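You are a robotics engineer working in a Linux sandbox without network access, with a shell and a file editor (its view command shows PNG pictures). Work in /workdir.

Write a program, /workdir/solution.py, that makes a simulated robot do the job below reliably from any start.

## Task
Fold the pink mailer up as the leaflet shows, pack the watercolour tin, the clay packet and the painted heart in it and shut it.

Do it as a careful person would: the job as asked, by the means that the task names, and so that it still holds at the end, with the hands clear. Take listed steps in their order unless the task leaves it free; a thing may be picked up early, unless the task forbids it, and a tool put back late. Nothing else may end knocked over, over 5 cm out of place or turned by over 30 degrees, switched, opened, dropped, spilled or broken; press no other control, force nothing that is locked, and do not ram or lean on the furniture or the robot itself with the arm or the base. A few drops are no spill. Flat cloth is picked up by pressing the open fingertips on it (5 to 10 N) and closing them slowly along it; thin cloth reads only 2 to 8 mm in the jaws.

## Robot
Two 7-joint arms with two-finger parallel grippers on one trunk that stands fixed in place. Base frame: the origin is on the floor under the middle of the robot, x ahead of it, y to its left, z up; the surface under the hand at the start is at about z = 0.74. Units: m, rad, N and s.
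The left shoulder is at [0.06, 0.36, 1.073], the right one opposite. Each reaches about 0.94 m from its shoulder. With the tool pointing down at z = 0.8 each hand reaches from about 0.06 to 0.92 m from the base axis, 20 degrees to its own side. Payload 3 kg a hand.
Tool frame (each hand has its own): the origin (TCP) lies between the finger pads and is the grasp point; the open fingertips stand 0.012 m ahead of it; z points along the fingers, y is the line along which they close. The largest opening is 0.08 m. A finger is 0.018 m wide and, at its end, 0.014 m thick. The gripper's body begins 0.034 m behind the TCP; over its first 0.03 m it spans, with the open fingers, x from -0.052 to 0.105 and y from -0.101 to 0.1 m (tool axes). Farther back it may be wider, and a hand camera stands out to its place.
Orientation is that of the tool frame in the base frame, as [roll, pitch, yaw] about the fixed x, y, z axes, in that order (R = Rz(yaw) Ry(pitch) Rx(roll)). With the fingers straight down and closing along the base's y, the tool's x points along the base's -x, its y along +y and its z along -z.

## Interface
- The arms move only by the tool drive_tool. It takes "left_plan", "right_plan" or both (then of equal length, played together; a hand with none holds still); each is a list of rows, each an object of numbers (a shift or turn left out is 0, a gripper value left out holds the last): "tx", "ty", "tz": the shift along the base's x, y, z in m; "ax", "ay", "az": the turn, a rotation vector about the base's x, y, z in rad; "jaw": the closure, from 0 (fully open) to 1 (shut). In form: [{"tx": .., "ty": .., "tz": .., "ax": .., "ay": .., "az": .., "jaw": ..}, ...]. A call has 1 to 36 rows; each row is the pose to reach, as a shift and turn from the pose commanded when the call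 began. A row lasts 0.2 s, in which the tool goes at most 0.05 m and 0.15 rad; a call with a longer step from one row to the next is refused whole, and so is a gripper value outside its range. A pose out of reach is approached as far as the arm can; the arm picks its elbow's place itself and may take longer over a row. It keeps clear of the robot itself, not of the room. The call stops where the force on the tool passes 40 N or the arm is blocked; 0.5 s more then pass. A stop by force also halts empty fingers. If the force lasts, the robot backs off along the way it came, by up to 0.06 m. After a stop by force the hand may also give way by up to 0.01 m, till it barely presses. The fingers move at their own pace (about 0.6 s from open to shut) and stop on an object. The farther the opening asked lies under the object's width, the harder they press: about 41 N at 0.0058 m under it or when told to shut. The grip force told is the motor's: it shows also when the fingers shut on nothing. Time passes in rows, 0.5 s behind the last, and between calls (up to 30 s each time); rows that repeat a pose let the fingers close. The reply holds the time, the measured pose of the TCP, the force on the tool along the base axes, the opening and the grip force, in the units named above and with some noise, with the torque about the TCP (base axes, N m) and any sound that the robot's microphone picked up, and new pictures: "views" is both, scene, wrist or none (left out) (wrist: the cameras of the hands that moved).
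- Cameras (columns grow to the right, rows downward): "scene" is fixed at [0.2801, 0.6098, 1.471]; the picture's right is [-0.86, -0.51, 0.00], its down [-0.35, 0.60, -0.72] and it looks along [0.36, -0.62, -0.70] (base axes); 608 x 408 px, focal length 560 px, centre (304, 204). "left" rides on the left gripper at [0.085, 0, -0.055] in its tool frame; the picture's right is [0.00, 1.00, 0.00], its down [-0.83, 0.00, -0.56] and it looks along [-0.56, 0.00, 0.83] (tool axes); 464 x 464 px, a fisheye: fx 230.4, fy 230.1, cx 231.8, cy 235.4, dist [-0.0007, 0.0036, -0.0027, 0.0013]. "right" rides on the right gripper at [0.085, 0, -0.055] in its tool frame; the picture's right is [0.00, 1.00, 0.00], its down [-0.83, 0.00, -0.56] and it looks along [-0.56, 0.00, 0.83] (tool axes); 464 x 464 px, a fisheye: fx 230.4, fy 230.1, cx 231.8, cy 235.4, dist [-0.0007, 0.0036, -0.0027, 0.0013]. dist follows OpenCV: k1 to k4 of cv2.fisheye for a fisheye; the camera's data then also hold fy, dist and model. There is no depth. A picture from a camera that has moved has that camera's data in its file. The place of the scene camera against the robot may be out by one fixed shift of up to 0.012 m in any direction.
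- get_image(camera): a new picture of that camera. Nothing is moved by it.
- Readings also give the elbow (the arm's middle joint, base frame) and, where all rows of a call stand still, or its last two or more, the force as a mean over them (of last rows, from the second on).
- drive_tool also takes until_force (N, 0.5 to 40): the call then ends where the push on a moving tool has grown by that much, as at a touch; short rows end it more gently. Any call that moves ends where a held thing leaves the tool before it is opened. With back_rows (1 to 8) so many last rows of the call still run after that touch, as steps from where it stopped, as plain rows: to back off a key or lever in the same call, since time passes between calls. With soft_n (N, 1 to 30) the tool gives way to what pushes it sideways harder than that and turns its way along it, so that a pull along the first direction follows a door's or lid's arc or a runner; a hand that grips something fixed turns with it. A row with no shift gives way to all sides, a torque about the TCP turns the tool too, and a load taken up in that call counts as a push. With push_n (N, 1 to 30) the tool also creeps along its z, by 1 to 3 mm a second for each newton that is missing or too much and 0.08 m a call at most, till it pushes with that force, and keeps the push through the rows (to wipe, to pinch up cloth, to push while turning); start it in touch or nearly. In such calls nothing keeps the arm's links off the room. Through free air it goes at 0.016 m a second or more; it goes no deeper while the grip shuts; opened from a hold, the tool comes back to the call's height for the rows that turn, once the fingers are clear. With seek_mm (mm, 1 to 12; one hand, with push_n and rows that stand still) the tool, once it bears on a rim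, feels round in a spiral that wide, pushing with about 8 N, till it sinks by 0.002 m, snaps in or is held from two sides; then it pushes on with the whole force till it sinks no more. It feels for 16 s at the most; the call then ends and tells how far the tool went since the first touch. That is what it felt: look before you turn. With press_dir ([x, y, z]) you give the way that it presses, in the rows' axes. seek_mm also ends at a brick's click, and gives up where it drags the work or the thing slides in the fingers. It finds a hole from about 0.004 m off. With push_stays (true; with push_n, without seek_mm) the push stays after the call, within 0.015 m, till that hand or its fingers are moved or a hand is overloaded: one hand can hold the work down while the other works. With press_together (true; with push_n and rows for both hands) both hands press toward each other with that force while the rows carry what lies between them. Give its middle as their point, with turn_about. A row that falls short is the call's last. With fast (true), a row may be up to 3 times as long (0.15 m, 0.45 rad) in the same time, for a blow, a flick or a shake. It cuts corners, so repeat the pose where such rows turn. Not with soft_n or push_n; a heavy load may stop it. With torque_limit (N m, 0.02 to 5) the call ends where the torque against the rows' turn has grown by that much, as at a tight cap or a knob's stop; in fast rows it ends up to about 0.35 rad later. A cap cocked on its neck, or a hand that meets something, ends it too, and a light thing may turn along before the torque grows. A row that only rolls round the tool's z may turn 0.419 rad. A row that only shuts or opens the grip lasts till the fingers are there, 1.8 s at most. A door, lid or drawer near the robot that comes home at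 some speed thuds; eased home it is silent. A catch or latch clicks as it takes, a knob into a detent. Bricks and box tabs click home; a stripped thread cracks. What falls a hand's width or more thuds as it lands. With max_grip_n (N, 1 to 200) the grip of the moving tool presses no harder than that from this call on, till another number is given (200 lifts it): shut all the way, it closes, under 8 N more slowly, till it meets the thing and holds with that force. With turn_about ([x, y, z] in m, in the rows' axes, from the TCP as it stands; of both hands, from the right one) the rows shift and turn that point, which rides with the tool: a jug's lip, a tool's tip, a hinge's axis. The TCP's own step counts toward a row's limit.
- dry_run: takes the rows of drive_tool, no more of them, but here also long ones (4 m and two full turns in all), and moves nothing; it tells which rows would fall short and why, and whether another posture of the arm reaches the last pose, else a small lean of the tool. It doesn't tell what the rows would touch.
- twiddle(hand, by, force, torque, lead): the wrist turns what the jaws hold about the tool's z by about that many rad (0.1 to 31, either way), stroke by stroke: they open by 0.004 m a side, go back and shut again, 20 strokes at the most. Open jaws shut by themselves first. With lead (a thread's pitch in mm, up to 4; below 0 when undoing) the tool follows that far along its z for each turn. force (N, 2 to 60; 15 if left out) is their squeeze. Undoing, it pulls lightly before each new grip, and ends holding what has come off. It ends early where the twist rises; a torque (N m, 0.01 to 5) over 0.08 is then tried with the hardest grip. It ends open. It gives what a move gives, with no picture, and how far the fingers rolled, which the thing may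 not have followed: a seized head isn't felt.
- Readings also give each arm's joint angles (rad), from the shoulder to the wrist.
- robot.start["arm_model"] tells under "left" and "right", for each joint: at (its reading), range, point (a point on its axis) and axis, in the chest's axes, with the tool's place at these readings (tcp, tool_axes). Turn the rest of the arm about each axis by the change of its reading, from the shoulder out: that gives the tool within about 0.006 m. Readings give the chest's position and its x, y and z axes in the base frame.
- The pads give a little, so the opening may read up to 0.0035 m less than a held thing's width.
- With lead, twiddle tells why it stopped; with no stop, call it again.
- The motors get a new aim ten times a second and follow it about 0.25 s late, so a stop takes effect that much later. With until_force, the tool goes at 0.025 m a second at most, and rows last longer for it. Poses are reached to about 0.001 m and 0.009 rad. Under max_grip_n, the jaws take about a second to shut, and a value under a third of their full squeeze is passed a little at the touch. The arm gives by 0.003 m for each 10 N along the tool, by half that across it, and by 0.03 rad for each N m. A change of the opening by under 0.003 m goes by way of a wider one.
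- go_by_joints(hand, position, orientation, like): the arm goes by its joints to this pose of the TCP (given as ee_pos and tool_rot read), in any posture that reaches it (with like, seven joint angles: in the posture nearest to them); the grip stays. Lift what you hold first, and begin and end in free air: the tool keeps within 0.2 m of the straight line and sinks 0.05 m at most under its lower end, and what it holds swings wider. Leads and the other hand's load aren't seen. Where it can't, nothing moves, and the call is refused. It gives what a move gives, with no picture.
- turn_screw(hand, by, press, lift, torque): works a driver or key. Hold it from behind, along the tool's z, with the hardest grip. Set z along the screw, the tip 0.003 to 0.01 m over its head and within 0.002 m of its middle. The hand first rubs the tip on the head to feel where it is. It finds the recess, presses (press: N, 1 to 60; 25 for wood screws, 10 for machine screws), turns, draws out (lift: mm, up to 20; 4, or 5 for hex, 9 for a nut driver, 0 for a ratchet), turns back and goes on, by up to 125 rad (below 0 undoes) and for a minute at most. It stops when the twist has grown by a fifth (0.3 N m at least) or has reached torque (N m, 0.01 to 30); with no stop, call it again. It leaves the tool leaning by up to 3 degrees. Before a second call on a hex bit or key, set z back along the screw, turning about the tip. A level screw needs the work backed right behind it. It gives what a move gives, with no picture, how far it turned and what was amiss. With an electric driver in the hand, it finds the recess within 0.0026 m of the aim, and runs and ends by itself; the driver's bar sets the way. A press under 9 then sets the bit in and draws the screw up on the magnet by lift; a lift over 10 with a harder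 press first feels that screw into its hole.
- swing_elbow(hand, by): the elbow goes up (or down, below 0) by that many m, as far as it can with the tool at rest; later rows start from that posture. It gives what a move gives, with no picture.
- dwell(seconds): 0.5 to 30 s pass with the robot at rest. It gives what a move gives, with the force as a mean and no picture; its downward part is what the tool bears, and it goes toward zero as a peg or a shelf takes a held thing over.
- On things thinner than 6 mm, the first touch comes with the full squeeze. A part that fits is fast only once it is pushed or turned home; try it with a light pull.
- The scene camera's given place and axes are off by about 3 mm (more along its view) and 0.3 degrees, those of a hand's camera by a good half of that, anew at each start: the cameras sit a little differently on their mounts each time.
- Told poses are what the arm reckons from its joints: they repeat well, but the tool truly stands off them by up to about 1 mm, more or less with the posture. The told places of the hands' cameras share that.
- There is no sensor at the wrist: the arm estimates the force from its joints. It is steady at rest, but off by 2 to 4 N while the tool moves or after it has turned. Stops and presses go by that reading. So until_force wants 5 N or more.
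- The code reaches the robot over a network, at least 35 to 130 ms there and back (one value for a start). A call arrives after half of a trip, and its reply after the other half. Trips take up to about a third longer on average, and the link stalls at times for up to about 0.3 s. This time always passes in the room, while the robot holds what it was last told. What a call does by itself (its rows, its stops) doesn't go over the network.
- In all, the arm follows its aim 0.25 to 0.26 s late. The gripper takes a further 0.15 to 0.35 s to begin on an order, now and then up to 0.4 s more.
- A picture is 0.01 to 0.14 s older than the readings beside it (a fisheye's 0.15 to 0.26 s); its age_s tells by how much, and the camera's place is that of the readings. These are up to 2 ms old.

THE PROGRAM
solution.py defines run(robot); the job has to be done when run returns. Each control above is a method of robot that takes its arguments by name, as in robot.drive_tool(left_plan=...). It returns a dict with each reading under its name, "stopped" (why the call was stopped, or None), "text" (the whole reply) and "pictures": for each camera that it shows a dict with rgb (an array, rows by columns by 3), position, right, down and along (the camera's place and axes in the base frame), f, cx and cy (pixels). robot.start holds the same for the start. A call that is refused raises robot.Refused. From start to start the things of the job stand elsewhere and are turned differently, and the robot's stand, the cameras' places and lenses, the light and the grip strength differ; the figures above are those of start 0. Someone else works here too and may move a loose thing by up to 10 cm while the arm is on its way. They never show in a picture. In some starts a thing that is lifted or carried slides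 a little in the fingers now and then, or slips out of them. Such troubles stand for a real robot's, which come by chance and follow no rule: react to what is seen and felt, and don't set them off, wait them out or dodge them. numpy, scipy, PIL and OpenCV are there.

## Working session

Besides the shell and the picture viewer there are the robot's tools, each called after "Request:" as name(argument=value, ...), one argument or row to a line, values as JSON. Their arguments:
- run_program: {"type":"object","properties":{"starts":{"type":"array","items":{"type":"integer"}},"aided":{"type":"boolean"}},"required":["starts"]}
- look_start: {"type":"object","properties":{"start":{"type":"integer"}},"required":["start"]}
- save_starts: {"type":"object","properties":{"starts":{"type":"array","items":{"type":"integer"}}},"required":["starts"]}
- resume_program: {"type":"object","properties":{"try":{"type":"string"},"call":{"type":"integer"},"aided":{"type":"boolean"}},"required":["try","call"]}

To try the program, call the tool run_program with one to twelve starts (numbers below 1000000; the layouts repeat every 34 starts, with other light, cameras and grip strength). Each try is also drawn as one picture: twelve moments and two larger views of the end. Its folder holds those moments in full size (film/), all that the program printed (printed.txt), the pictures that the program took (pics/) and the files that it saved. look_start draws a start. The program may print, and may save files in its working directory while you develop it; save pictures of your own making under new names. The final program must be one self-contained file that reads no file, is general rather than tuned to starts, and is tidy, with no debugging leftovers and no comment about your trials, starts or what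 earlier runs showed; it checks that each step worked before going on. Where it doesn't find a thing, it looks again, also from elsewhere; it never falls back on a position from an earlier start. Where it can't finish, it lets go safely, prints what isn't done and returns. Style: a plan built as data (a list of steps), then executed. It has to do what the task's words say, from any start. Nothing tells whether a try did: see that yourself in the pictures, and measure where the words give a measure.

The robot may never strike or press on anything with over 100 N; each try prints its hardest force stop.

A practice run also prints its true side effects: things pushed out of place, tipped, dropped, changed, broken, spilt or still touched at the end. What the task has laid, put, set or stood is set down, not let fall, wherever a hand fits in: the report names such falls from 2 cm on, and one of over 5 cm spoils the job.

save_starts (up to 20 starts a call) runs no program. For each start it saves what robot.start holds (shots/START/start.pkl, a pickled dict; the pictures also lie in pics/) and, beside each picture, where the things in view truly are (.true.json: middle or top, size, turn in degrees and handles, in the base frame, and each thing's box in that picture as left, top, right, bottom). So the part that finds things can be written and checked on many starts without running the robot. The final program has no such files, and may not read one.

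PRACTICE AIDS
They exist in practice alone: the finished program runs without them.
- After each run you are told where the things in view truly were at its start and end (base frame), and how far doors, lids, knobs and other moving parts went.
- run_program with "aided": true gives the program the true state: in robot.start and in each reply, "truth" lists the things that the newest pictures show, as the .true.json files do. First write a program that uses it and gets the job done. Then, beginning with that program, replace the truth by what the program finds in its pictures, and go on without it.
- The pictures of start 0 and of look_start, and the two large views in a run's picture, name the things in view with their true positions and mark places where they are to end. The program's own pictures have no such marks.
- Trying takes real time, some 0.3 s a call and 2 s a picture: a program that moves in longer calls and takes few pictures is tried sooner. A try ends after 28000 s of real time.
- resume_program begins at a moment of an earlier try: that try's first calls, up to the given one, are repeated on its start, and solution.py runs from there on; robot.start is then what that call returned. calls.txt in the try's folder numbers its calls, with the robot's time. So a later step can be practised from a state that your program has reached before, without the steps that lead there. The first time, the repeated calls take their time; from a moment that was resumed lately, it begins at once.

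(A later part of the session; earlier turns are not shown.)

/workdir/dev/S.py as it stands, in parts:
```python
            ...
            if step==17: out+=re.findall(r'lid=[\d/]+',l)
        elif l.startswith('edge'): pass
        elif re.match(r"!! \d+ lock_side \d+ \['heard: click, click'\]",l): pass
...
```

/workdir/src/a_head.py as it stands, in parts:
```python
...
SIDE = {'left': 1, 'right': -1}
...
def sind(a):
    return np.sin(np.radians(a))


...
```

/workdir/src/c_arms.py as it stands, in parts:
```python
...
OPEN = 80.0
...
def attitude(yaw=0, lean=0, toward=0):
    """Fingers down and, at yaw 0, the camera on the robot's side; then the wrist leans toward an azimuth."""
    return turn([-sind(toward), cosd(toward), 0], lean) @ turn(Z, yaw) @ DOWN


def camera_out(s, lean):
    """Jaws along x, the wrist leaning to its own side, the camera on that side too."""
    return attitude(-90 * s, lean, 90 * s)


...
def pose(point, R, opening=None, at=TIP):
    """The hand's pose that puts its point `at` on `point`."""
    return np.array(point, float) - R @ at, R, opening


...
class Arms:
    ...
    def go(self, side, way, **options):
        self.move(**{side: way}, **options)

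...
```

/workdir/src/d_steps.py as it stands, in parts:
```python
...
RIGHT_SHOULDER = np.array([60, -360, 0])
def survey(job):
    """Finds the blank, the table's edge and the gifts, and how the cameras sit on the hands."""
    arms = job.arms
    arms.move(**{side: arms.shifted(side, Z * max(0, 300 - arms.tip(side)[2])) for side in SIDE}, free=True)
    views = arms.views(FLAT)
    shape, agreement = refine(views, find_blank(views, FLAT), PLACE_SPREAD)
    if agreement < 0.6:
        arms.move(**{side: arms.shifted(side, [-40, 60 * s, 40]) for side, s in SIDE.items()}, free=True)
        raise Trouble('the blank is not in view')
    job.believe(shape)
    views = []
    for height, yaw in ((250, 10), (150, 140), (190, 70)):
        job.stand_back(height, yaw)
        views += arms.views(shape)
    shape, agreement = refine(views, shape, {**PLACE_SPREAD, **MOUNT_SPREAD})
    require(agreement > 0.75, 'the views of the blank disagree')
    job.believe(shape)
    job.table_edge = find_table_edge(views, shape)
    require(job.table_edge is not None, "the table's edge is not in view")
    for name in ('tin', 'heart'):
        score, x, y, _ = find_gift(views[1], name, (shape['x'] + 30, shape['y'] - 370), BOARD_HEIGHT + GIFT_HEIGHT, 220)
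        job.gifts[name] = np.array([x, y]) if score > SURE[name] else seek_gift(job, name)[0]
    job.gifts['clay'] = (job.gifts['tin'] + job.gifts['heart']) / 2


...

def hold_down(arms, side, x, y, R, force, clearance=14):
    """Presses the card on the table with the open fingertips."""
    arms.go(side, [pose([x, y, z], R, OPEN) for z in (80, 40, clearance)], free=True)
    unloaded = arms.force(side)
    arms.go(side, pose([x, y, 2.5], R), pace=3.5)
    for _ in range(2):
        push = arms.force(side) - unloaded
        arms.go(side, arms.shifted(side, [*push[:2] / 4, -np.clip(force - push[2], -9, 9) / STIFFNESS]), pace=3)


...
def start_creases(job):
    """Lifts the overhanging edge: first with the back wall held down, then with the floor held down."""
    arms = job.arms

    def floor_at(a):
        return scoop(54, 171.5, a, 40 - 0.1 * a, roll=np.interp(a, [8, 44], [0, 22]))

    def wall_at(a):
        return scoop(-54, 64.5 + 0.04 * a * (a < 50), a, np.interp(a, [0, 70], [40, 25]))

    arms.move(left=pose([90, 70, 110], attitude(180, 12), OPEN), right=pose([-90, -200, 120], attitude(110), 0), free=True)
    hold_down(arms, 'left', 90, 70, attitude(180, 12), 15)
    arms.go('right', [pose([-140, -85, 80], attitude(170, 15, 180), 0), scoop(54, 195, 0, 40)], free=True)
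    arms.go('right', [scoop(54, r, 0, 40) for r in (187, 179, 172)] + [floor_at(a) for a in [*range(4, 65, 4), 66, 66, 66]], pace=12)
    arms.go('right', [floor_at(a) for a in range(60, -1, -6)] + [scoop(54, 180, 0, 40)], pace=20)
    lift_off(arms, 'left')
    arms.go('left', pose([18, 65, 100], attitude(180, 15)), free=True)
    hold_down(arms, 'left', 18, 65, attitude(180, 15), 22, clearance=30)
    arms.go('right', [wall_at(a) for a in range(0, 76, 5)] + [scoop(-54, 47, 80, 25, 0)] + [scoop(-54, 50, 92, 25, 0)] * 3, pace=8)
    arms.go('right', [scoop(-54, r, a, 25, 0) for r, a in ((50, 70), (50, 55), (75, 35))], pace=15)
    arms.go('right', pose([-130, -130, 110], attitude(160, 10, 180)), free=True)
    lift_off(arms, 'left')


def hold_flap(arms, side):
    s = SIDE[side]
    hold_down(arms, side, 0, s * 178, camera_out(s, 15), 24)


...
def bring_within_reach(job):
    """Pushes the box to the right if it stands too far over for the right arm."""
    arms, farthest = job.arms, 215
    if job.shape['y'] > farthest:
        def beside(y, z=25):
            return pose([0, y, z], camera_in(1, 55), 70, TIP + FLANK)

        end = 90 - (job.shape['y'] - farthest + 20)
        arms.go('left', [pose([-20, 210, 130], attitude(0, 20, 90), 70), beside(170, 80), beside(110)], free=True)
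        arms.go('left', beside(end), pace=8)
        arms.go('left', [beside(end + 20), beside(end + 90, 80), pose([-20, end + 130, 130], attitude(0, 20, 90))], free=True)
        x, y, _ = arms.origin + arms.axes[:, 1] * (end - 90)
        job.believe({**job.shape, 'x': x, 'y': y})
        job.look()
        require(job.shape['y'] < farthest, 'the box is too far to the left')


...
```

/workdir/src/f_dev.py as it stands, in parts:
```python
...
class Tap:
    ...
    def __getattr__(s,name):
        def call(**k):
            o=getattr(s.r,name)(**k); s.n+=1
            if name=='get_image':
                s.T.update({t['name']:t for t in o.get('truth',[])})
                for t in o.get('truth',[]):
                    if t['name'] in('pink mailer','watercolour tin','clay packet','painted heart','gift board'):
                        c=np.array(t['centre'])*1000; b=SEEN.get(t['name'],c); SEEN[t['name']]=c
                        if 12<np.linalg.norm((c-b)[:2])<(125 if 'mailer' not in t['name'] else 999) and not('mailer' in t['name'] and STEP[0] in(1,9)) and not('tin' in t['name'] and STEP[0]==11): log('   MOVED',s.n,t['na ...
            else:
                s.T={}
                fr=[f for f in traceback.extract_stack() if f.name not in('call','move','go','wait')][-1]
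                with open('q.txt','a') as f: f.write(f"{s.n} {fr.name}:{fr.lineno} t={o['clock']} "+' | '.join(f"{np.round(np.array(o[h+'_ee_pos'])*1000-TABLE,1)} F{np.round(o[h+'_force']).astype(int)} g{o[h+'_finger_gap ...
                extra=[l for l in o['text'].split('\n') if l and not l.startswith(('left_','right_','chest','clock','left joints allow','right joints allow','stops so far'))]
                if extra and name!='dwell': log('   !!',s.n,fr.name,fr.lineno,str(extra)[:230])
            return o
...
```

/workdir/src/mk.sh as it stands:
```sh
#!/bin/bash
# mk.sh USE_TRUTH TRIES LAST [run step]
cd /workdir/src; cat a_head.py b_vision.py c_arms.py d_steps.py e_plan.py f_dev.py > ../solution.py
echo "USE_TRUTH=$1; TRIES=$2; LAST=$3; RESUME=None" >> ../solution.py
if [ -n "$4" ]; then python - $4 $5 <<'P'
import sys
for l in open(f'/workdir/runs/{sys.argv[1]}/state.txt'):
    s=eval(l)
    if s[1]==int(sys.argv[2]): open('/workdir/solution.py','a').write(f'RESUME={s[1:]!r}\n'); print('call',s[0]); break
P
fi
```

```bash
cd /workdir && python - <<'P'
import re
p='src/d_steps.py'; s=open(p).read()
s=s.replace('''def hold_down(arms, side, x, y, R, force, clearance=14):
    """Presses the card on the table with the open fingertips."""
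    arms.go(side, [pose([x, y, z], R, OPEN) for z in (80, 40, clearance)], free=True)
''','''def hold_down(arms, side, x, y, R, force, approach=((0, 80), (0, 40), (0, 14))):
    """Presses the card on the table with the open fingertips; `approach` gives x offsets and heights on the way down."""
    arms.go(side, [pose([x + offset, y, z], R, OPEN) for offset, z in approach], free=True)
''')
s=s.replace("attitude(180, 15), 22, clearance=30)","attitude(180, 15), 22, [(0, 80), (0, 40), (0, 30)])")
s=s.replace('''def hold_flap(arms, side):
    s = SIDE[side]
    hold_down(arms, side, 0, s * 178, camera_out(s, 15), 24)
''','''def hold_flap(job, side):
    """Holds a side flap down; if the blank has rocked backward, the fingers follow the arc in which it comes down."""
    s, radius = SIDE[side], 101
    risen = radius * sind(job.shape['tipped'])
    arc = [(radius - np.sqrt(radius ** 2 - min(z, risen) ** 2), z) for z in (80, 55, 44, 34, 24, 14)]
    hold_down(job.arms, side, 0, s * 178, camera_out(s, 15), 24, arc)
''')
s=s.replace("hold_flap(arms,","hold_flap(job,")
s=s.replace('''    arms, farthest = job.arms, 215
    if job.shape['y'] > farthest:''','''    arms = job.arms
    farthest = min(215, RIGHT_SHOULDER[1] + np.sqrt(728 ** 2 - (job.shape['x'] - RIGHT_SHOULDER[0]) ** 2))
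    if job.shape['y'] > farthest:''')
open(p,'w').write(s)
P
grep -n "hold_flap\|clearance" src/*.py; for d in runs/042*; do echo -n "$(basename $d | cut -c10-) "; grep -A12 -E "^(8|9|12|13) " $d/log.txt | grep -E "^   fit" | grep -oE " x=[0-9]+| y=[0-9]+|floor=[-0-9.]+" | tr '\n' ' ' | cut -c1-200; echo; done
```

```text
src/d_steps.py:114:def hold_flap(job, side):
src/d_steps.py:132:    hold_flap(job, 'right')
src/d_steps.py:156:    hold_flap(job, 'right')
src/d_steps.py:181:    hold_flap(job, OTHER[side])
101  x=564  y=175 floor=0.8  x=564  y=175 floor=0.9  x=564  y=174 floor=1.0  x=564  y=173 floor=0.9  x=560  y=175 floor=-0.7  x=554  y=174 floor=-0.7  x=544  y=174 floor=-0.6  x=544  y=175 floor=-0.3  x=5

102  x=497  y=117 floor=0.7  x=497  y=117 floor=0.9  x=497  y=117 floor=0.9  x=497  y=115 floor=0.9  x=500  y=114 floor=1.8  x=499  y=114 floor=1.7  x=497  y=115 floor=1.6  x=491  y=114 floor=3.3  x=492  

103  x=566  y=190 floor=3.3  x=567  y=190 floor=3.5  x=567  y=190 floor=3.4  x=567  y=188 floor=3.6  x=565  y=189 floor=1.9  x=559  y=188 floor=2.1  x=557  y=188 floor=2.0  x=550  y=187 floor=1.8  x=551  

106  x=497  y=115 floor=-0.9  x=498  y=115 floor=-1.2  x=498  y=116 floor=-1.2  x=498  y=115 floor=-1.2  x=498  y=116 floor=-1.0  x=501  y=115 floor=-0.6  x=495  y=114 floor=-0.4  x=489  y=115 floor=-0.6 

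109  x=566  y=184 floor=1.7  x=566  y=184 floor=1.6  x=566  y=184 floor=1.6  x=566  y=183 floor=1.7  x=566  y=184 floor=1.6  x=557  y=182 floor=1.7  x=548  y=183 floor=1.6  x=540  y=183 floor=1.5  x=540  

110  x=497  y=203 floor=0.1  x=497  y=203 floor=0.1  x=497  y=203 floor=0.1  x=498  y=203 floor=0.1  x=499  y=204 floor=-1.3  x=491  y=203 floor=-1.3  x=487  y=203 floor=-1.3  x=478  y=204 floor=1.2  x=48

111  x=497  y=191 floor=4.5  x=498  y=191 floor=4.5  x=498  y=191 floor=4.5  x=498  y=190 floor=4.5  x=495  y=192 floor=2.8  x=491  y=191 floor=2.8  x=481  y=190 floor=2.3  x=476  y=189 floor=0.1  x=475  

112  x=566  y=262 floor=1.1  x=568  y=196 floor=1.7  x=568  y=197 floor=1.5  x=568  y=196 floor=1.3  x=568  y=196 floor=1.4  x=568  y=197 floor=1.5  x=568  y=197 floor=1.3  x=568  y=197 floor=1.3 

113  x=520  y=166 floor=3.0  x=520  y=166 floor=2.8  x=520  y=166 floor=2.9  x=520  y=163 floor=2.9  x=521  y=163 floor=2.5  x=513  y=162 floor=2.8  x=506  y=161 floor=2.8  x=500  y=160 floor=2.3  x=501  

114  x=503  y=219 floor=0.7  x=502  y=194 floor=0.6  x=503  y=194 floor=0.5  x=503  y=194 floor=0.6  x=503  y=194 floor=0.6  x=506  y=195 floor=0.7  x=504  y=195 floor=0.8  x=503  y=195 floor=0.7  x=493  

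115  x=526  y=131 floor=4.0  x=526  y=131 floor=3.7  x=526  y=131 floor=3.8  x=526  y=130 floor=4.1  x=529  y=129 floor=4.4  x=526  y=129 floor=4.4  x=525  y=129 floor=4.5  x=517  y=129 floor=5.6  x=516  

116  x=488  y=167 floor=3.2  x=488  y=167 floor=3.1  x=488  y=166 floor=3.1  x=488  y=166 floor=3.2  x=487  y=166 floor=2.4  x=480  y=165 floor=2.5  x=476  y=165 floor=2.5  x=470  y=166 floor=2.9  x=470  
```

```bash
cd /workdir && sed -i "s/if f.name not in('call','move','go','wait')/if f.name not in('call','move','go','wait','drive')/; s/and not('tin' in t\['name'\] and STEP\[0\]==11)/and not('tin' in t['name'] and STEP[0]==11) and c[2]-b[2]>-50 and STEP[0]<13/" src/f_dev.py && python - <<'P'
p='/workdir/dev/S.py'; s=open(p).read()
s=s.replace("elif l.startswith('edge'): pass","elif l.startswith('edge') or re.match(r'box .*@',l) and len(re.findall(r'\\.\\.',l))==step-9 or re.match(r'held [.\\d]+ -?[0-3]$',l): pass\n        elif 'packed and shut' in l: out.append('OK')")
open(p,'w').write(s)
P
src/mk.sh 0 1 17 && python -c "import solution" && python dev/S.py 042_start101
```

```text
02:25
042_start101 | 7:!! 148 drive 487 ['heard: click, click'] | RT=91/89 | 8:!! 173 drive 487 ['heard: click, click'] | LT=91/90 | clay=0.71 e3 | 11:held 0.28 -5 | 11:MOVED 224 clay packet [ -1.  29. -83.] | lid=87/91 | OK | 17:END 645.1
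```

Request:
run_program(
  starts=[112,116,117,118,119,120,121,122,123,124,125,126],
  aided=true,
)

```text
start 112: the program ran to its end; ended at 636 s after 312 calls; force stops 0; side effects: none; picture: runs/043_start112/film.png
truly, at the start (base frame, m): pink mailer middle [0.638, 0.253, 0.741], turned -86.0 degrees; watercolour tin middle [0.737, -0.113, 0.754], turned -84.0 degrees; pink mailer inside top [0.642, 0.254, 0.743], turned -86.0 degrees; clay packet middle [0.652, -0.116, 0.754], turned -93.0 degrees; painted heart middle [0.567, -0.12, 0.754], turned -78.0 degrees; pink mailer left front ear middle [0.546, 0.355, 0.741], turned to -0.0 degrees (shut 90.0, open 0.0); pink mailer front wall middle [0.553, 0.247, 0.741], turned to 0.0 degrees (shut 90.0, open 0.0); pink mailer left outer wall middle [0.629, 0.373, 0.741], turned to -0.0 degrees (shut 90.0, open 0.0); gift board middle [0.652, -0.116, 0.743], turned -88.0 degrees; pink mailer left wall top middle [0.627, 0.408, 0.741], turned to 0.0 degrees (shut 90.0, open 0.0); pink mailer left inner wall middle [0.624, 0.442, 0.741], turned to 0.0 degrees (shut 90.0, open 0.0); pink mailer right front ear middle [0.562, 0.139, 0.741], turned to -0.0 degrees (shut 90.0, open 0.0); pink mailer left back ear middle [0.714, 0.368, 0.741], turned to 0.0 degrees (shut 90.0, open 0.0); pink mailer back wall middle [0.723, 0.26, 0.741], turned to -0.0 degrees (shut 90.0, open 0.0); pink mailer right outer wall middle [0.647, 0.134, 0.741], turned to -0.0 degrees (shut 90.0, open 0.0); pink mailer right wall top middle [0.65, 0.099, 0.741], turned to 0.0 degrees (shut 90.0, open 0.0)
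truly, at the end (base frame, m): pink mailer right wall top middle [0.557, 0.057, 0.805], turned to 88.5 degrees (shut 90.0, open 0.0); pink mailer left wall top middle [0.553, 0.227, 0.805], turned to 88.2 degrees (shut 90.0, open 0.0); pink mailer right outer wall middle [0.557, 0.053, 0.773], turned to 89.6 degrees (shut 90.0, open 0.0); pink mailer left outer wall middle [0.553, 0.23, 0.773], turned to 89.6 degrees (shut 90.0, open 0.0); pink mailer right inner wall middle [0.557, 0.061, 0.774], turned to 90.8 degrees (shut 90.0, open 0.0); pink mailer left inner wall middle [0.553, 0.223, 0.774], turned to 91.1 degrees (shut 90.0, open 0.0); gift board middle [0.652, -0.116, 0.743], turned -88.0 degrees; pink mailer lid middle [0.555, 0.142, 0.802], turned to 91.3 degrees (shut 90.0, open 0.0); pink mailer front wall middle [0.499, 0.141, 0.773], turned to 86.7 degrees (shut 90.0, open 0.0); flower centre middle [0.543, -0.435, 0.747], turned 0.0 degrees; flower centre middle [0.597, -0.435, 0.747], turned 0.0 degrees; flower centre middle [0.651, -0.435, 0.747], turned 0.0 degrees; flower centre middle [0.705, -0.435, 0.747], turned 0.0 degrees; short stem middle [0.547, -0.508, 0.807], turned -90.0 degrees; shortest stem middle [0.601, -0.508, 0.797], turned -90.0 degrees; tallest stem middle [0.655, -0.508, 0.827], turned -90.0 degrees
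truly, parts that move: pink mailer left front ear turns from 90 (shut) to 0 (open) degrees: -0 at the start, -6.4 to 128.6 on the way, 89.4 at the end; pink mailer front wall turns from 90 (shut) to 0 (open) degrees: 0 at the start, 0 to 139.2 on the way, 86.7 at the end; pink mailer left outer wall turns from 90 (shut) to 0 (open) degrees: -0 at the start, -0.2 to 90.4 on the way, 89.6 at the end; pink mailer left wall top turns from 90 (shut) to 0 (open) degrees: 0 at the start, -0.5 to 91.4 on the way, 88.2 at the end; pink mailer left inner wall turns from 90 (shut) to 0 (open) degrees: 0 at the start, 0 to 106.8 on the way, 91.1 at the end; pink mailer right front ear turns from 90 (shut) to 0 (open) degrees: -0 at the start, -6.4 to 127.9 on the way, 89.4 at the end; pink mailer left back ear turns from 90 (shut) to 0 (open) degrees: 0 at the start, -1.2 to 122.5 on the way, 89.5 at the end; pink mailer back wall turns from 90 (shut) to 0 (open) degrees: -0 at the start, -0 to 91.2 on the way, 91.2 at the end

start 116: the program ran to its end; ended at 638 s after 307 calls; force stops 0; side effects: none; picture: runs/043_start116/film.png
truly, at the start (base frame, m): pink mailer middle [0.524, 0.156, 0.741], turned -83.0 degrees; watercolour tin middle [0.63, -0.203, 0.754], turned -81.0 degrees; pink mailer inside top [0.528, 0.157, 0.743], turned -83.0 degrees; clay packet middle [0.546, -0.211, 0.754], turned -90.0 degrees; painted heart middle [0.46, -0.219, 0.754], turned -75.0 degrees; pink mailer back wall middle [0.609, 0.167, 0.741], turned to -0.0 degrees (shut 90.0, open 0.0); pink mailer lid middle [0.692, 0.178, 0.741], turned to -0.0 degrees (shut 90.0, open 0.0); pink mailer left lid wing middle [0.68, 0.277, 0.741], turned to 0.0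 degrees (shut 90.0, open 0.0); pink mailer left back ear middle [0.594, 0.275, 0.741], turned to 0.0 degrees (shut 90.0, open 0.0); pink mailer right lid wing middle [0.706, 0.079, 0.741], turned to 0.0 degrees (shut 90.0, open 0.0); pink mailer tuck flap middle [0.772, 0.188, 0.741], turned to -0.0 degrees (shut 90.0, open 0.0); pink mailer right back ear middle [0.622, 0.059, 0.741], turned to 0.0 degrees (shut 90.0, open 0.0); pink mailer left outer wall middle [0.509, 0.275, 0.741], turned to -0.0 degrees (shut 90.0, open 0.0); gift board middle [0.546, -0.211, 0.743], turned -85.0 degrees; pink mailer right outer wall middle [0.54, 0.037, 0.741], turned to -0.0 degrees (shut 90.0, open 0.0); pink mailer left wall top middle [0.504, 0.31, 0.741], turned to 0.0 degrees (shut 90.0, open 0.0)
truly, at the end (base frame, m): pink mailer middle [0.483, 0.172, 0.741], turned -89.0 degrees; pink mailer right wall top middle [0.484, 0.087, 0.805], turned to 87.9 degrees (shut 90.0, open 0.0); pink mailer left wall top middle [0.483, 0.257, 0.805], turned to 88.3 degrees (shut 90.0, open 0.0); pink mailer right outer wall middle [0.484, 0.083, 0.773], turned to 89.6 degrees (shut 90.0, open 0.0); pink mailer left outer wall middle [0.483, 0.26, 0.773], turned to 89.6 degrees (shut 90.0, open 0.0); pink mailer right inner wall middle [0.484, 0.09, 0.774], turned to 91.5 degrees (shut 90.0, open 0.0); pink mailer left inner wall middle [0.483, 0.253, 0.774], turned to 91.1 degrees (shut 90.0, open 0.0); gift board middle [0.546, -0.211, 0.743], turned -85.0 degrees; pink mailer lid middle [0.484, 0.172, 0.802], turned to 91.3 degrees (shut 90.0, open 0.0); pink mailer tuck flap middle [0.432, 0.171, 0.772], turned to 88.2 degrees (shut 90.0, open 0.0); pink mailer front wall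 middle [0.428, 0.171, 0.773], turned to 86.7 degrees (shut 90.0, open 0.0); yellow napkin middle [0.808, 0.531, 0.764], its own corners [[0.841, 0.517, 0.744], [0.88, 0.454, 0.751], [0.726, 0.581, 0.741], [0.82, 0.596, 0.74]], 21% lying open
truly, parts that move: pink mailer back wall turns from 90 (shut) to 0 (open) degrees: -0 at the start, -0 to 91.2 on the way, 91.2 at the end; pink mailer lid turns from 90 (shut) to 0 (open) degrees: -0 at the start, -3.4 to 91.3 on the way, 91.3 at the end; pink mailer left lid wing turns from 90 (shut) to 0 (open) degrees: 0 at the start, -0.4 to 129.3 on the way, 89 at the end; pink mailer left back ear turns from 90 (shut) to 0 (open) degrees: 0 at the start, -1.4 to 123.5 on the way, 89.5 at the end; pink mailer right lid wing turns from 90 (shut) to 0 (open) degrees: 0 at the start, 0 to 130.2 on the way, 89 at the end; pink mailer tuck flap turns from 90 (shut) to 0 (open) degrees: -0 at the start, -0 to 135.1 on the way, 88.2 at the end; pink mailer right back ear turns from 90 (shut) to 0 (open) degrees: 0 at the start, -1.5 to 126.7 on the way, 89.5 at the end; pink mailer left outer wall turns from 90 (shut) to 0 (open) degrees: -0 at the start, -0 to 90.4 on the way, 89.6 at the end

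start 117: the program ran to its end; ended at 701 s after 341 calls; force stops 0; side effects: none; picture: runs/043_start117/film.png
truly, at the start (base frame, m): pink mailer middle [0.51, 0.267, 0.741], turned -79.0 degrees; watercolour tin middle [0.629, -0.132, 0.754], turned -88.0 degrees; pink mailer inside top [0.514, 0.268, 0.743], turned -79.0 degrees; clay packet middle [0.544, -0.129, 0.754], turned -97.0 degrees; painted heart middle [0.459, -0.126, 0.754], turned -82.0 degrees; pink mailer back wall middle [0.594, 0.283, 0.741], turned to -0.0 degrees (shut 90.0, open 0.0); pink mailer lid middle [0.676, 0.299, 0.741], turned to -0.0 degrees (shut 90.0, open 0.0); pink mailer left back ear middle [0.572, 0.39, 0.741], turned to 0.0 degrees (shut 90.0, open 0.0); pink mailer left lid wing middle [0.657, 0.397, 0.741], turned to 0.0 degrees (shut 90.0, open 0.0); gift board middle [0.544, -0.129, 0.743], turned -92.0 degrees; pink mailer right back ear middle [0.613, 0.176, 0.741], turned to 0.0 degrees (shut 90.0, open 0.0); pink mailer tuck flap middle [0.755, 0.314, 0.741], turned to -0.0 degrees (shut 90.0, open 0.0); pink mailer right lid wing middle [0.696, 0.201, 0.741], turned to 0.0 degrees (shut 90.0, open 0.0); pink mailer left outer wall middle [0.487, 0.385, 0.741], turned to -0.0 degrees (shut 90.0, open 0.0); pink mailer left wall top middle [0.481, 0.419, 0.741], turned to 0.0 degrees (shut 90.0, open 0.0); pink mailer right outer wall middle [0.533, 0.149, 0.741], turned to -0.0 degrees (shut 90.0, open 0.0)
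truly, at the end (base frame, m): pink mailer middle [0.472, 0.193, 0.741], turned -89.0 degrees; pink mailer left wall top middle [0.47, 0.278, 0.805], turned to 88.3 degrees (shut 90.0, open 0.0); pink mailer right wall top middle [0.474, 0.108, 0.805], turned to 87.8 degrees (shut 90.0, open 0.0); pink mailer left outer wall middle [0.47, 0.281, 0.773], turned to 89.6 degrees (shut 90.0, open 0.0); pink mailer right outer wall middle [0.474, 0.104, 0.773], turned to 89.6 degrees (shut 90.0, open 0.0); pink mailer left inner wall middle [0.47, 0.274, 0.774], turned to 91.0 degrees (shut 90.0, open 0.0); pink mailer right inner wall middle [0.474, 0.111, 0.774], turned to 91.5 degrees (shut 90.0, open 0.0); gift board middle [0.544, -0.129, 0.743], turned -92.0 degrees; pink mailer lid middle [0.472, 0.193, 0.802], turned to 91.3 degrees (shut 90.0, open 0.0); pink mailer front wall middle [0.416, 0.192, 0.773], turned to 87.0 degrees (shut 90.0, open 0.0); pink mailer tuck flap middle [0.421, 0.192, 0.772], turned to 88.2 degrees (shut 90.0, open 0.0); flower centre middle [0.443, -0.435, 0.747], turned 0.0 degrees
truly, parts that move: pink mailer back wall turns from 90 (shut) to 0 (open) degrees: -0 at the start, -0 to 91.2 on the way, 84 at the end; pink mailer lid turns from 90 (shut) to 0 (open) degrees: -0 at the start, -5.2 to 91.3 on the way, 91.3 at the end; pink mailer left back ear turns from 90 (shut) to 0 (open) degrees: 0 at the start, -1.4 to 124.8 on the way, 89.4 at the end; pink mailer left lid wing turns from 90 (shut) to 0 (open) degrees: 0 at the start, -0.3 to 133 on the way, 89 at the end; pink mailer right back ear turns from 90 (shut) to 0 (open) degrees: 0 at the start, -1.4 to 126.5 on the way, 89.4 at the end; pink mailer tuck flap turns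 from 90 (shut) to 0 (open) degrees: -0 at the start, -0 to 132.7 on the way, 88.2 at the end; pink mailer right lid wing turns from 90 (shut) to 0 (open) degrees: 0 at the start, 0 to 131.8 on the way, 89 at the end; pink mailer left outer wall turns from 90 (shut) to 0 (open) degrees: -0 at the start, -0 to 90.4 on the way, 89.6 at the end

start 118: the program ran to its end; ended at 680 s after 344 calls; force stops 0; side effects: none; picture: runs/043_start118/film.png
truly, at the start (base frame, m): pink mailer middle [0.563, 0.225, 0.741], turned -90.0 degrees; watercolour tin middle [0.64, -0.101, 0.754], turned -85.0 degrees; pink mailer inside top [0.567, 0.225, 0.743], turned -90.0 degrees; clay packet middle [0.555, -0.103, 0.754], turned -94.0 degrees; painted heart middle [0.469, -0.104, 0.754], turned -79.0 degrees; pink mailer front wall middle [0.478, 0.225, 0.741], turned to 0.0 degrees (shut 90.0, open 0.0); pink mailer left outer wall middle [0.563, 0.345, 0.741], turned to -0.0 degrees (shut 90.0, open 0.0); pink mailer back wall middle [0.649, 0.225, 0.741], turned to -0.0 degrees (shut 90.0, open 0.0); pink mailer left front ear middle [0.479, 0.334, 0.741], turned to -0.0 degrees (shut 90.0, open 0.0); pink mailer left wall top middle [0.563, 0.38, 0.741], turned to 0.0 degrees (shut 90.0, open 0.0); pink mailer left back ear middle [0.647, 0.334, 0.741], turned to 0.0 degrees (shut 90.0, open 0.0); pink mailer right outer wall middle [0.563, 0.105, 0.741], turned to -0.0 degrees (shut 90.0, open 0.0); pink mailer right front ear middle [0.479, 0.116, 0.741], turned to -0.0 degrees (shut 90.0, open 0.0); pink mailer left inner wall middle [0.563, 0.414, 0.741], turned to 0.0 degrees (shut 90.0, open 0.0); pink mailer right back ear middle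 [0.647, 0.116, 0.741], turned to 0.0 degrees (shut 90.0, open 0.0); gift board middle [0.555, -0.103, 0.743], turned -89.0 degrees
truly, at the end (base frame, m): pink mailer middle [0.479, 0.192, 0.741], turned -94.0 degrees; pink mailer right wall top middle [0.473, 0.107, 0.805], turned to 88.5 degrees (shut 90.0, open 0.0); pink mailer left wall top middle [0.484, 0.277, 0.805], turned to 89.0 degrees (shut 90.0, open 0.0); pink mailer right outer wall middle [0.473, 0.103, 0.773], turned to 89.6 degrees (shut 90.0, open 0.0); pink mailer left outer wall middle [0.484, 0.28, 0.773], turned to 89.6 degrees (shut 90.0, open 0.0); pink mailer right inner wall middle [0.474, 0.111, 0.774], turned to 90.8 degrees (shut 90.0, open 0.0); pink mailer left inner wall middle [0.484, 0.273, 0.774], turned to 90.4 degrees (shut 90.0, open 0.0); gift board middle [0.555, -0.103, 0.743], turned -89.0 degrees; pink mailer lid middle [0.479, 0.192, 0.802], turned to 91.3 degrees (shut 90.0, open 0.0); pink mailer tuck flap middle [0.427, 0.195, 0.772], turned to 88.2 degrees (shut 90.0, open 0.0); pink mailer front wall middle [0.423, 0.195, 0.773], turned to 86.3 degrees (shut 90.0, open 0.0); yellow napkin middle [0.808, 0.631, 0.764], its own corners [[0.841, 0.617, 0.744], [0.88, 0.554, 0.751], [0.726, 0.681, 0.741], [0.82, 0.696, 0.74]], 21% lying open; flower centre middle [0.443, -0.435, 0.747], turned 0.0 degrees; flower centre middle [0.497, -0.435, 0.747], turned 0.0 degrees
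truly, parts that move: pink mailer front wall turns from 90 (shut) to 0 (open) degrees: 0 at the start, 0 to 139.8 on the way, 86.3 at the end; pink mailer left outer wall turns from 90 (shut) to 0 (open) degrees: -0 at the start, -0 to 90.4 on the way, 89.6 at the end; pink mailer back wall turns from 90 (shut) to 0 (open) degrees: -0 at the start, -0 to 91.2 on the way, 91.2 at the end; pink mailer left front ear turns from 90 (shut) to 0 (open) degrees: -0 at the start, -6.8 to 131.5 on the way, 89.4 at the end; pink mailer left wall top turns from 90 (shut) to 0 (open) degrees: 0 at the start, -0.6 to 97.8 on the way, 89 at the end; pink mailer left back ear turns from 90 (shut) to 0 (open) degrees: 0 at the start, -1.4 to 127.5 on the way, 89.4 at the end; pink mailer right outer wall turns from 90 (shut) to 0 (open) degrees: -0 at the start, -0 to 90.4 on the way, 89.6 at the end; pink mailer right front ear turns from 90 (shut) to 0 (open) degrees: -0 at the start, -6.8 to 128.6 on the way, 89.4 at the end

start 119: the program ran to its end; ended at 635 s after 307 calls; force stops 0; side effects: none; picture: runs/043_start119/film.png
truly, at the start (base frame, m): pink mailer middle [0.555, 0.164, 0.741], turned -79.0 degrees; watercolour tin middle [0.707, -0.192, 0.754], turned -85.0 degrees; pink mailer inside top [0.559, 0.165, 0.743], turned -79.0 degrees; clay packet middle [0.622, -0.193, 0.754], turned -94.0 degrees; painted heart middle [0.537, -0.195, 0.754], turned -79.0 degrees; pink mailer left outer wall middle [0.531, 0.282, 0.741], turned to -0.0 degrees (shut 90.0, open 0.0); pink mailer left wall top middle [0.524, 0.316, 0.741], turned to 0.0 degrees (shut 90.0, open 0.0); pink mailer left front ear middle [0.451, 0.255, 0.741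], turned to -0.0 degrees (shut 90.0, open 0.0); pink mailer left back ear middle [0.616, 0.288, 0.741], turned to 0.0 degrees (shut 90.0, open 0.0); pink mailer left inner wall middle [0.518, 0.35, 0.741], turned to 0.0 degrees (shut 90.0, open 0.0); pink mailer front wall middle [0.471, 0.148, 0.741], turned to 0.0 degrees (shut 90.0, open 0.0); pink mailer back wall middle [0.639, 0.181, 0.741], turned to -0.0 degrees (shut 90.0, open 0.0); gift board middle [0.622, -0.193, 0.743], turned -89.0 degrees; pink mailer left lid wing middle [0.701, 0.296, 0.741], turned to 0.0 degrees (shut 90.0, open 0.0); pink mailer lid middle [0.721, 0.198, 0.741], turned to -0.0 degrees (shut 90.0, open 0.0); pink mailer right outer wall middle [0.578, 0.047, 0.741], turned to -0.0 degrees (shut 90.0, open 0.0)
truly, at the end (base frame, m): pink mailer middle [0.504, 0.183, 0.741], turned -88.0 degrees; pink mailer right wall top middle [0.507, 0.098, 0.805], turned to 88.3 degrees (shut 90.0, open 0.0); pink mailer left wall top middle [0.501, 0.268, 0.805], turned to 88.7 degrees (shut 90.0, open 0.0); pink mailer right outer wall middle [0.507, 0.094, 0.773], turned to 89.6 degrees (shut 90.0, open 0.0); pink mailer left outer wall middle [0.501, 0.271, 0.773], turned to 89.6 degrees (shut 90.0, open 0.0); pink mailer right inner wall middle [0.507, 0.101, 0.774], turned to 91.1 degrees (shut 90.0, open 0.0); pink mailer left inner wall middle [0.501, 0.264, 0.774], turned to 90.6 degrees (shut 90.0, open 0.0); pink mailer lid middle [0.504, 0.183, 0.802], turned to 91.3 degrees (shut 90.0, open 0.0); gift board middle [0.622, -0.193, 0.743], turned -89.0 degrees; pink mailer tuck flap middle [0.453, 0.181, 0.772], turned to 88.2 degrees (shut 90.0, open 0.0); pink mailer front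 wall middle [0.448, 0.181, 0.773], turned to 86.3 degrees (shut 90.0, open 0.0); yellow napkin middle [0.858, 0.531, 0.764], its own corners [[0.891, 0.517, 0.744], [0.93, 0.454, 0.751], [0.776, 0.581, 0.741], [0.87, 0.596, 0.74]], 21% lying open
truly, parts that move: pink mailer left outer wall turns from 90 (shut) to 0 (open) degrees: -0 at the start, -0 to 90.4 on the way, 89.6 at the end; pink mailer left wall top turns from 90 (shut) to 0 (open) degrees: 0 at the start, -0.6 to 92.5 on the way, 88.7 at the end; pink mailer left front ear turns from 90 (shut) to 0 (open) degrees: -0 at the start, -7.6 to 128 on the way, 89.4 at the end; pink mailer left back ear turns from 90 (shut) to 0 (open) degrees: 0 at the start, -1.4 to 123.6 on the way, 89.5 at the end; pink mailer left inner wall turns from 90 (shut) to 0 (open) degrees: 0 at the start, 0 to 108 on the way, 90.6 at the end; pink mailer front wall turns from 90 (shut) to 0 (open) degrees: 0 at the start, 0 to 140.2 on the way, 86.3 at the end; pink mailer back wall turns from 90 (shut) to 0 (open) degrees: -0 at the start, -0 to 91.2 on the way, 91.2 at the end; pink mailer left lid wing turns from 90 (shut) to 0 (open) degrees: 0 at the start, 0 to 128.9 on the way, 89 at the end

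start 120: the program ran to its end; ended at 636 s after 315 calls; force stops 0; side effects: none; picture: runs/043_start120/film.png
truly, at the start (base frame, m): pink mailer middle [0.513, 0.275, 0.741], turned -90.0 degrees; watercolour tin middle [0.584, -0.086, 0.754], turned -82.0 degrees; pink mailer inside top [0.517, 0.275, 0.743], turned -90.0 degrees; clay packet middle [0.5, -0.091, 0.754], turned -91.0 degrees; painted heart middle [0.414, -0.097, 0.754], turned -76.0 degrees; pink mailer front wall middle [0.428, 0.275, 0.741], turned to 0.0 degrees (shut 90.0, open 0.0); pink mailer left front ear middle [0.429, 0.384, 0.741], turned to -0.0 degrees (shut 90.0, open 0.0); pink mailer left outer wall middle [0.513, 0.395, 0.741], turned to -0.0 degrees (shut 90.0, open 0.0); pink mailer left wall top middle [0.513, 0.43, 0.741], turned to 0.0 degrees (shut 90.0, open 0.0); gift board middle [0.5, -0.091, 0.743], turned -86.0 degrees; pink mailer left back ear middle [0.597, 0.384, 0.741], turned to 0.0 degrees (shut 90.0, open 0.0); pink mailer back wall middle [0.599, 0.275, 0.741], turned to -0.0 degrees (shut 90.0, open 0.0); pink mailer left inner wall middle [0.513, 0.464, 0.741], turned to 0.0 degrees (shut 90.0, open 0.0); pink mailer right front ear middle [0.429, 0.166, 0.741], turned to -0.0 degrees (shut 90.0, open 0.0); pink mailer right outer wall middle [0.513, 0.155, 0.741], turned to -0.0 degrees (shut 90.0, open 0.0); pink mailer right back ear middle [0.597, 0.166, 0.741], turned to 0.0 degrees (shut 90.0, open 0.0)
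truly, at the end (base frame, m): pink mailer right wall top middle [0.435, 0.11, 0.805], turned to 88.6 degrees (shut 90.0, open 0.0); pink mailer left wall top middle [0.436, 0.28, 0.805], turned to 88.9 degrees (shut 90.0, open 0.0); gift board middle [0.5, -0.091, 0.743], turned -86.0 degrees; pink mailer right outer wall middle [0.435, 0.107, 0.773], turned to 89.6 degrees (shut 90.0, open 0.0); pink mailer left outer wall middle [0.436, 0.284, 0.773], turned to 89.6 degrees (shut 90.0, open 0.0); pink mailer right inner wall middle [0.435, 0.114, 0.774], turned to 90.7 degrees (shut 90.0, open 0.0); pink mailer left inner wall middle [0.436, 0.277, 0.774], turned to 90.5 degrees (shut 90.0, open 0.0); pink mailer lid middle [0.436, 0.195, 0.802], turned to 91.3 degrees (shut 90.0, open 0.0); pink mailer tuck flap middle [0.384, 0.195, 0.772], turned to 88.2 degrees (shut 90.0, open 0.0); pink mailer front wall middle [0.38, 0.195, 0.773], turned to 86.7 degrees (shut 90.0, open 0.0); short stem middle [0.397, -0.458, 0.807], turned -90.0 degrees; tallest stem middle [0.505, -0.458, 0.827], turned -90.0 degrees; shortest stem middle [0.451, -0.458, 0.797], turned -90.0 degrees
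truly, parts that move: pink mailer front wall turns from 90 (shut) to 0 (open) degrees: 0 at the start, 0 to 139.8 on the way, 86.7 at the end; pink mailer left front ear turns from 90 (shut) to 0 (open) degrees: -0 at the start, -6.9 to 128.3 on the way, 89.4 at the end; pink mailer left outer wall turns from 90 (shut) to 0 (open) degrees: -0 at the start, -0 to 90.4 on the way, 89.6 at the end; pink mailer left wall top turns from 90 (shut) to 0 (open) degrees: 0 at the start, -0.6 to 91.8 on the way, 88.9 at the end; pink mailer left back ear turns from 90 (shut) to 0 (open) degrees: 0 at the start, -1.4 to 124.6 on the way, 89.5 at the end; pink mailer back wall turns from 90 (shut) to 0 (open) degrees: -0 at the start, -0 to 91.2 on the way, 91.2 at the end; pink mailer left inner wall turns from 90 (shut) to 0 (open) degrees: 0 at the start, 0 to 101.2 on the way, 90.5 at the end; pink mailer right front ear turns from 90 (shut) to 0 (open) degrees: -0 at the start, -6.9 to 130 on the way, 89.4 at the end

start 121: the program ran to its end; ended at 710 s after 364 calls; force stops 0; side effects: none; picture: runs/043_start121/film.png
truly, at the start (base frame, m): pink mailer middle [0.639, 0.205, 0.741], turned -91.0 degrees; watercolour tin middle [0.743, -0.189, 0.754], turned -85.0 degrees; pink mailer inside top [0.643, 0.205, 0.743], turned -91.0 degrees; clay packet middle [0.658, -0.19, 0.754], turned -94.0 degrees; painted heart middle [0.572, -0.192, 0.754], turned -79.0 degrees; pink mailer front wall middle [0.554, 0.208, 0.741], turned to 0.0 degrees (shut 90.0, open 0.0); pink mailer right front ear middle [0.552, 0.099, 0.741], turned to -0.0 degrees (shut 90.0, open 0.0); gift board middle [0.658, -0.19, 0.743], turned -89.0 degrees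; pink mailer right outer wall middle [0.636, 0.086, 0.741], turned to -0.0 degrees (shut 90.0, open 0.0); pink mailer left front ear middle [0.558, 0.316, 0.741], turned to -0.0 degrees (shut 90.0, open 0.0); pink mailer right wall top middle [0.635, 0.051, 0.741], turned to 0.0 degrees (shut 90.0, open 0.0); pink mailer right inner wall middle [0.634, 0.016, 0.741], turned to 0.0 degrees (shut 90.0, open 0.0); pink mailer left outer wall middle [0.642, 0.325, 0.741], turned to -0.0 degrees (shut 90.0, open 0.0); pink mailer back wall middle [0.725, 0.203, 0.741], turned to -0.0 degrees (shut 90.0, open 0.0); pink mailer right back ear middle [0.72, 0.095, 0.741], turned to 0.0 degrees (shut 90.0, open 0.0); pink mailer left wall top middle [0.643, 0.36, 0.741], turned to 0.0 degrees (shut 90.0, open 0.0)
truly, at the end (base frame, m): pink mailer right wall top middle [0.564, 0.052, 0.805], turned to 88.1 degrees (shut 90.0, open 0.0); pink mailer left wall top middle [0.56, 0.222, 0.805], turned to 88.5 degrees (shut 90.0, open 0.0); pink mailer right outer wall middle [0.564, 0.049, 0.773], turned to 89.6 degrees (shut 90.0, open 0.0); pink mailer left outer wall middle [0.56, 0.226, 0.773], turned to 89.6 degrees (shut 90.0, open 0.0); pink mailer right inner wall middle [0.564, 0.056, 0.774], turned to 91.3 degrees (shut 90.0, open 0.0); pink mailer left lid wing middle [0.561, 0.215, 0.779], turned to 89.0 degrees (shut 90.0, open 0.0); pink mailer left inner wall middle [0.56, 0.219, 0.774], turned to 90.8 degrees (shut 90.0, open 0.0); gift board middle [0.658, -0.19, 0.743], turned -89.0 degrees; pink mailer lid middle [0.562, 0.137, 0.802], turned to 91.3 degrees (shut 90.0, open 0.0); pink mailer front wall middle [0.506, 0.136, 0.773], turned to 86.4 degrees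 (shut 90.0, open 0.0); pink mailer back wall middle [0.615, 0.138, 0.773], turned to 91.2 degrees (shut 90.0, open 0.0)
truly, parts that move: pink mailer front wall turns from 90 (shut) to 0 (open) degrees: 0 at the start, 0 to 139.5 on the way, 86.4 at the end; pink mailer right front ear turns from 90 (shut) to 0 (open) degrees: -0 at the start, -6.7 to 134.2 on the way, 89.4 at the end; pink mailer right outer wall turns from 90 (shut) to 0 (open) degrees: -0 at the start, -0.2 to 90.3 on the way, 89.6 at the end; pink mailer left front ear turns from 90 (shut) to 0 (open) degrees: -0 at the start, -6.7 to 128.3 on the way, 89.4 at the end; pink mailer right wall top turns from 90 (shut) to 0 (open) degrees: 0 at the start, -0.6 to 95.3 on the way, 88.1 at the end; pink mailer right inner wall turns from 90 (shut) to 0 (open) degrees: 0 at the start, 0 to 111.4 on the way, 91.3 at the end; pink mailer left outer wall turns from 90 (shut) to 0 (open) degrees: -0 at the start, -0.2 to 90.4 on the way, 89.6 at the end; pink mailer back wall turns from 90 (shut) to 0 (open) degrees: -0 at the start, -0 to 91.2 on the way, 91.2 at the end

start 122: the program ran to its end; ended at 661 s after 316 calls; force stops 0; side effects: none; picture: runs/043_start122/film.png
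truly, at the start (base frame, m): pink mailer middle [0.613, 0.275, 0.741], turned -90.0 degrees; watercolour tin middle [0.685, -0.123, 0.754], turned -93.0 degrees; pink mailer inside top [0.617, 0.275, 0.743], turned -90.0 degrees; clay packet middle [0.601, -0.113, 0.754], turned -102.0 degrees; painted heart middle [0.516, -0.102, 0.754], turned -87.0 degrees; pink mailer front wall middle [0.528, 0.275, 0.741], turned to 0.0 degrees (shut 90.0, open 0.0); tallest stem middle [0.605, -0.458, 0.827], turned -90.0 degrees; tall stem middle [0.659, -0.458, 0.817], turned -90.0 degrees; gift board middle [0.601, -0.113, 0.743], turned -97.0 degrees; flower centre middle [0.655, -0.385, 0.747], turned 0.0 degrees; flower centre middle [0.601, -0.385, 0.747], turned 0.0 degrees; pink mailer left front ear middle [0.529, 0.384, 0.741], turned to -0.0 degrees (shut 90.0, open 0.0); pink mailer right front ear middle [0.529, 0.166, 0.741], turned to -0.0 degrees (shut 90.0, open 0.0); flower centre middle [0.547, -0.385, 0.747], turned 0.0 degrees; shortest stem middle [0.551, -0.458, 0.797], turned -90.0 degrees; flower centre middle [0.493, -0.385, 0.747], turned 0.0 degrees
truly, at the end (base frame, m): pink mailer middle [0.509, 0.188, 0.741], turned -89.0 degrees; pink mailer left wall top middle [0.508, 0.273, 0.805], turned to 89.2 degrees (shut 90.0, open 0.0); pink mailer right wall top middle [0.51, 0.102, 0.805], turned to 89.2 degrees (shut 90.0, open 0.0); pink mailer left outer wall middle [0.508, 0.276, 0.773], turned to 89.6 degrees (shut 90.0, open 0.0); pink mailer right outer wall middle [0.511, 0.099, 0.773], turned to 89.6 degrees (shut 90.0, open 0.0); pink mailer left inner wall middle [0.508, 0.269, 0.774], turned to 90.2 degrees (shut 90.0, open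 0.0); pink mailer right inner wall middle [0.51, 0.106, 0.774], turned to 90.1 degrees (shut 90.0, open 0.0); gift board middle [0.601, -0.113, 0.743], turned -97.0 degrees; pink mailer lid middle [0.509, 0.188, 0.802], turned to 91.3 degrees (shut 90.0, open 0.0); pink mailer front wall middle [0.453, 0.187, 0.773], turned to 86.2 degrees (shut 90.0, open 0.0); short stem middle [0.497, -0.458, 0.807], turned -90.0 degrees; shortest stem middle [0.551, -0.458, 0.797], turned -90.0 degrees; tallest stem middle [0.605, -0.458, 0.827], turned -90.0 degrees
truly, parts that move: pink mailer front wall turns from 90 (shut) to 0 (open) degrees: 0 at the start, 0 to 139.3 on the way, 86.2 at the end; pink mailer left front ear turns from 90 (shut) to 0 (open) degrees: -0 at the start, -6.5 to 131.2 on the way, 89.4 at the end; pink mailer right front ear turns from 90 (shut) to 0 (open) degrees: -0 at the start, -6.5 to 130.4 on the way, 89.4 at the end; pink mailer left inner wall turns from 90 (shut) to 0 (open) degrees: 0 at the start, 0 to 109.7 on the way, 90.2 at the end; pink mailer right inner wall turns from 90 (shut) to 0 (open) degrees: 0 at the start, 0 to 109.3 on the way, 90.1 at the end; pink mailer left wall top turns from 90 (shut) to 0 (open) degrees: 0 at the start, -0.5 to 94.2 on the way, 89.2 at the end; pink mailer right wall top turns from 90 (shut) to 0 (open) degrees: 0 at the start, -0.5 to 96 on the way, 89.2 at the end; pink mailer left outer wall turns from 90 (shut) to 0 (open) degrees: -0 at the start, -0.1 to 90.4 on the way, 89.6 at the end

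start 123: the program ran to its end; ended at 671 s after 324 calls; force stops 0; side effects: gift heart was dropped, not set down; painted heart was let fall 6 cm into its place; picture: runs/043_start123/film.png
truly, at the start (base frame, m): pink mailer middle [0.59, 0.201, 0.741], turned -88.0 degrees; watercolour tin middle [0.678, -0.159, 0.754], turned -90.0 degrees; pink mailer inside top [0.594, 0.201, 0.743], turned -88.0 degrees; clay packet middle [0.594, -0.153, 0.754], turned -99.0 degrees; painted heart middle [0.508, -0.147, 0.754], turned -84.0 degrees; pink mailer left outer wall middle [0.586, 0.321, 0.741], turned to -0.0 degrees (shut 90.0, open 0.0); pink mailer left wall top middle [0.585, 0.356, 0.741], turned to 0.0 degrees (shut 90.0, open 0.0); pink mailer left back ear middle [0.671, 0.312, 0.741], turned to 0.0 degrees (shut 90.0, open 0.0); pink mailer left inner wall middle [0.584, 0.39, 0.741], turned to 0.0 degrees (shut 90.0, open 0.0); pink mailer left front ear middle [0.503, 0.307, 0.741], turned to -0.0 degrees (shut 90.0, open 0.0); pink mailer back wall middle [0.676, 0.204, 0.741], turned to -0.0 degrees (shut 90.0, open 0.0); pink mailer left lid wing middle [0.757, 0.306, 0.741], turned to 0.0 degrees (shut 90.0, open 0.0); pink mailer front wall middle [0.505, 0.198, 0.741], turned to 0.0 degrees (shut 90.0, open 0.0); pink mailer lid middle [0.759, 0.206, 0.741], turned to -0.0 degrees (shut 90.0, open 0.0); gift board middle [0.594, -0.153, 0.743], turned -94.0 degrees; pink mailer right back ear middle [0.677, 0.095, 0.741], turned to 0.0 degrees (shut 90.0, open 0.0)
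truly, at the end (base frame, m): pink mailer right wall top middle [0.502, 0.1, 0.805], turned to 87.9 degrees (shut 90.0, open 0.0); pink mailer left wall top middle [0.505, 0.27, 0.805], turned to 88.2 degrees (shut 90.0, open 0.0); pink mailer right outer wall middle [0.502, 0.097, 0.773], turned to 89.6 degrees (shut 90.0, open 0.0); pink mailer left outer wall middle [0.505, 0.274, 0.773], turned to 89.6 degrees (shut 90.0, open 0.0); pink mailer right inner wall middle [0.503, 0.104, 0.774], turned to 91.8 degrees (shut 90.0, open 0.0); pink mailer left inner wall middle [0.505, 0.266, 0.774], turned to 91.1 degrees (shut 90.0, open 0.0); gift board middle [0.594, -0.153, 0.743], turned -94.0 degrees; pink mailer lid middle [0.504, 0.185, 0.802], turned to 91.3 degrees (shut 90.0, open 0.0); pink mailer front wall middle [0.448, 0.186, 0.773], turned to 86.6 degrees (shut 90.0, open 0.0); yellow napkin middle [0.858, 0.581, 0.764], its own corners [[0.891, 0.567, 0.744], [0.93, 0.504, 0.751], [0.776, 0.631, 0.741], [0.87, 0.646, 0.74]], 21% lying open
truly, parts that move: pink mailer left outer wall turns from 90 (shut) to 0 (open) degrees: -0 at the start, -0 to 90.4 on the way, 89.6 at the end; pink mailer left wall top turns from 90 (shut) to 0 (open) degrees: 0 at the start, -0.5 to 92.9 on the way, 88.2 at the end; pink mailer left back ear turns from 90 (shut) to 0 (open) degrees: 0 at the start, -1.4 to 125.2 on the way, 89.4 at the end; pink mailer left inner wall turns from 90 (shut) to 0 (open) degrees: 0 at the start, 0 to 106.9 on the way, 91.1 at the end; pink mailer left front ear turns from 90 (shut) to 0 (open) degrees: -0 at the start, -7.3 to 131.5 on the way, 89.4 at the end; pink mailer back wall turns from 90 (shut) to 0 (open) degrees: -0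 at the start, -0 to 91.2 on the way, 91.2 at the end; pink mailer left lid wing turns from 90 (shut) to 0 (open) degrees: 0 at the start, -0.1 to 131.7 on the way, 89 at the end; pink mailer front wall turns from 90 (shut) to 0 (open) degrees: 0 at the start, 0 to 140 on the way, 86.6 at the end

start 124: the program ran to its end; ended at 519 s after 263 calls; force stops 1, the hardest at 49 N; side effects: none; picture: runs/043_start124/film.png
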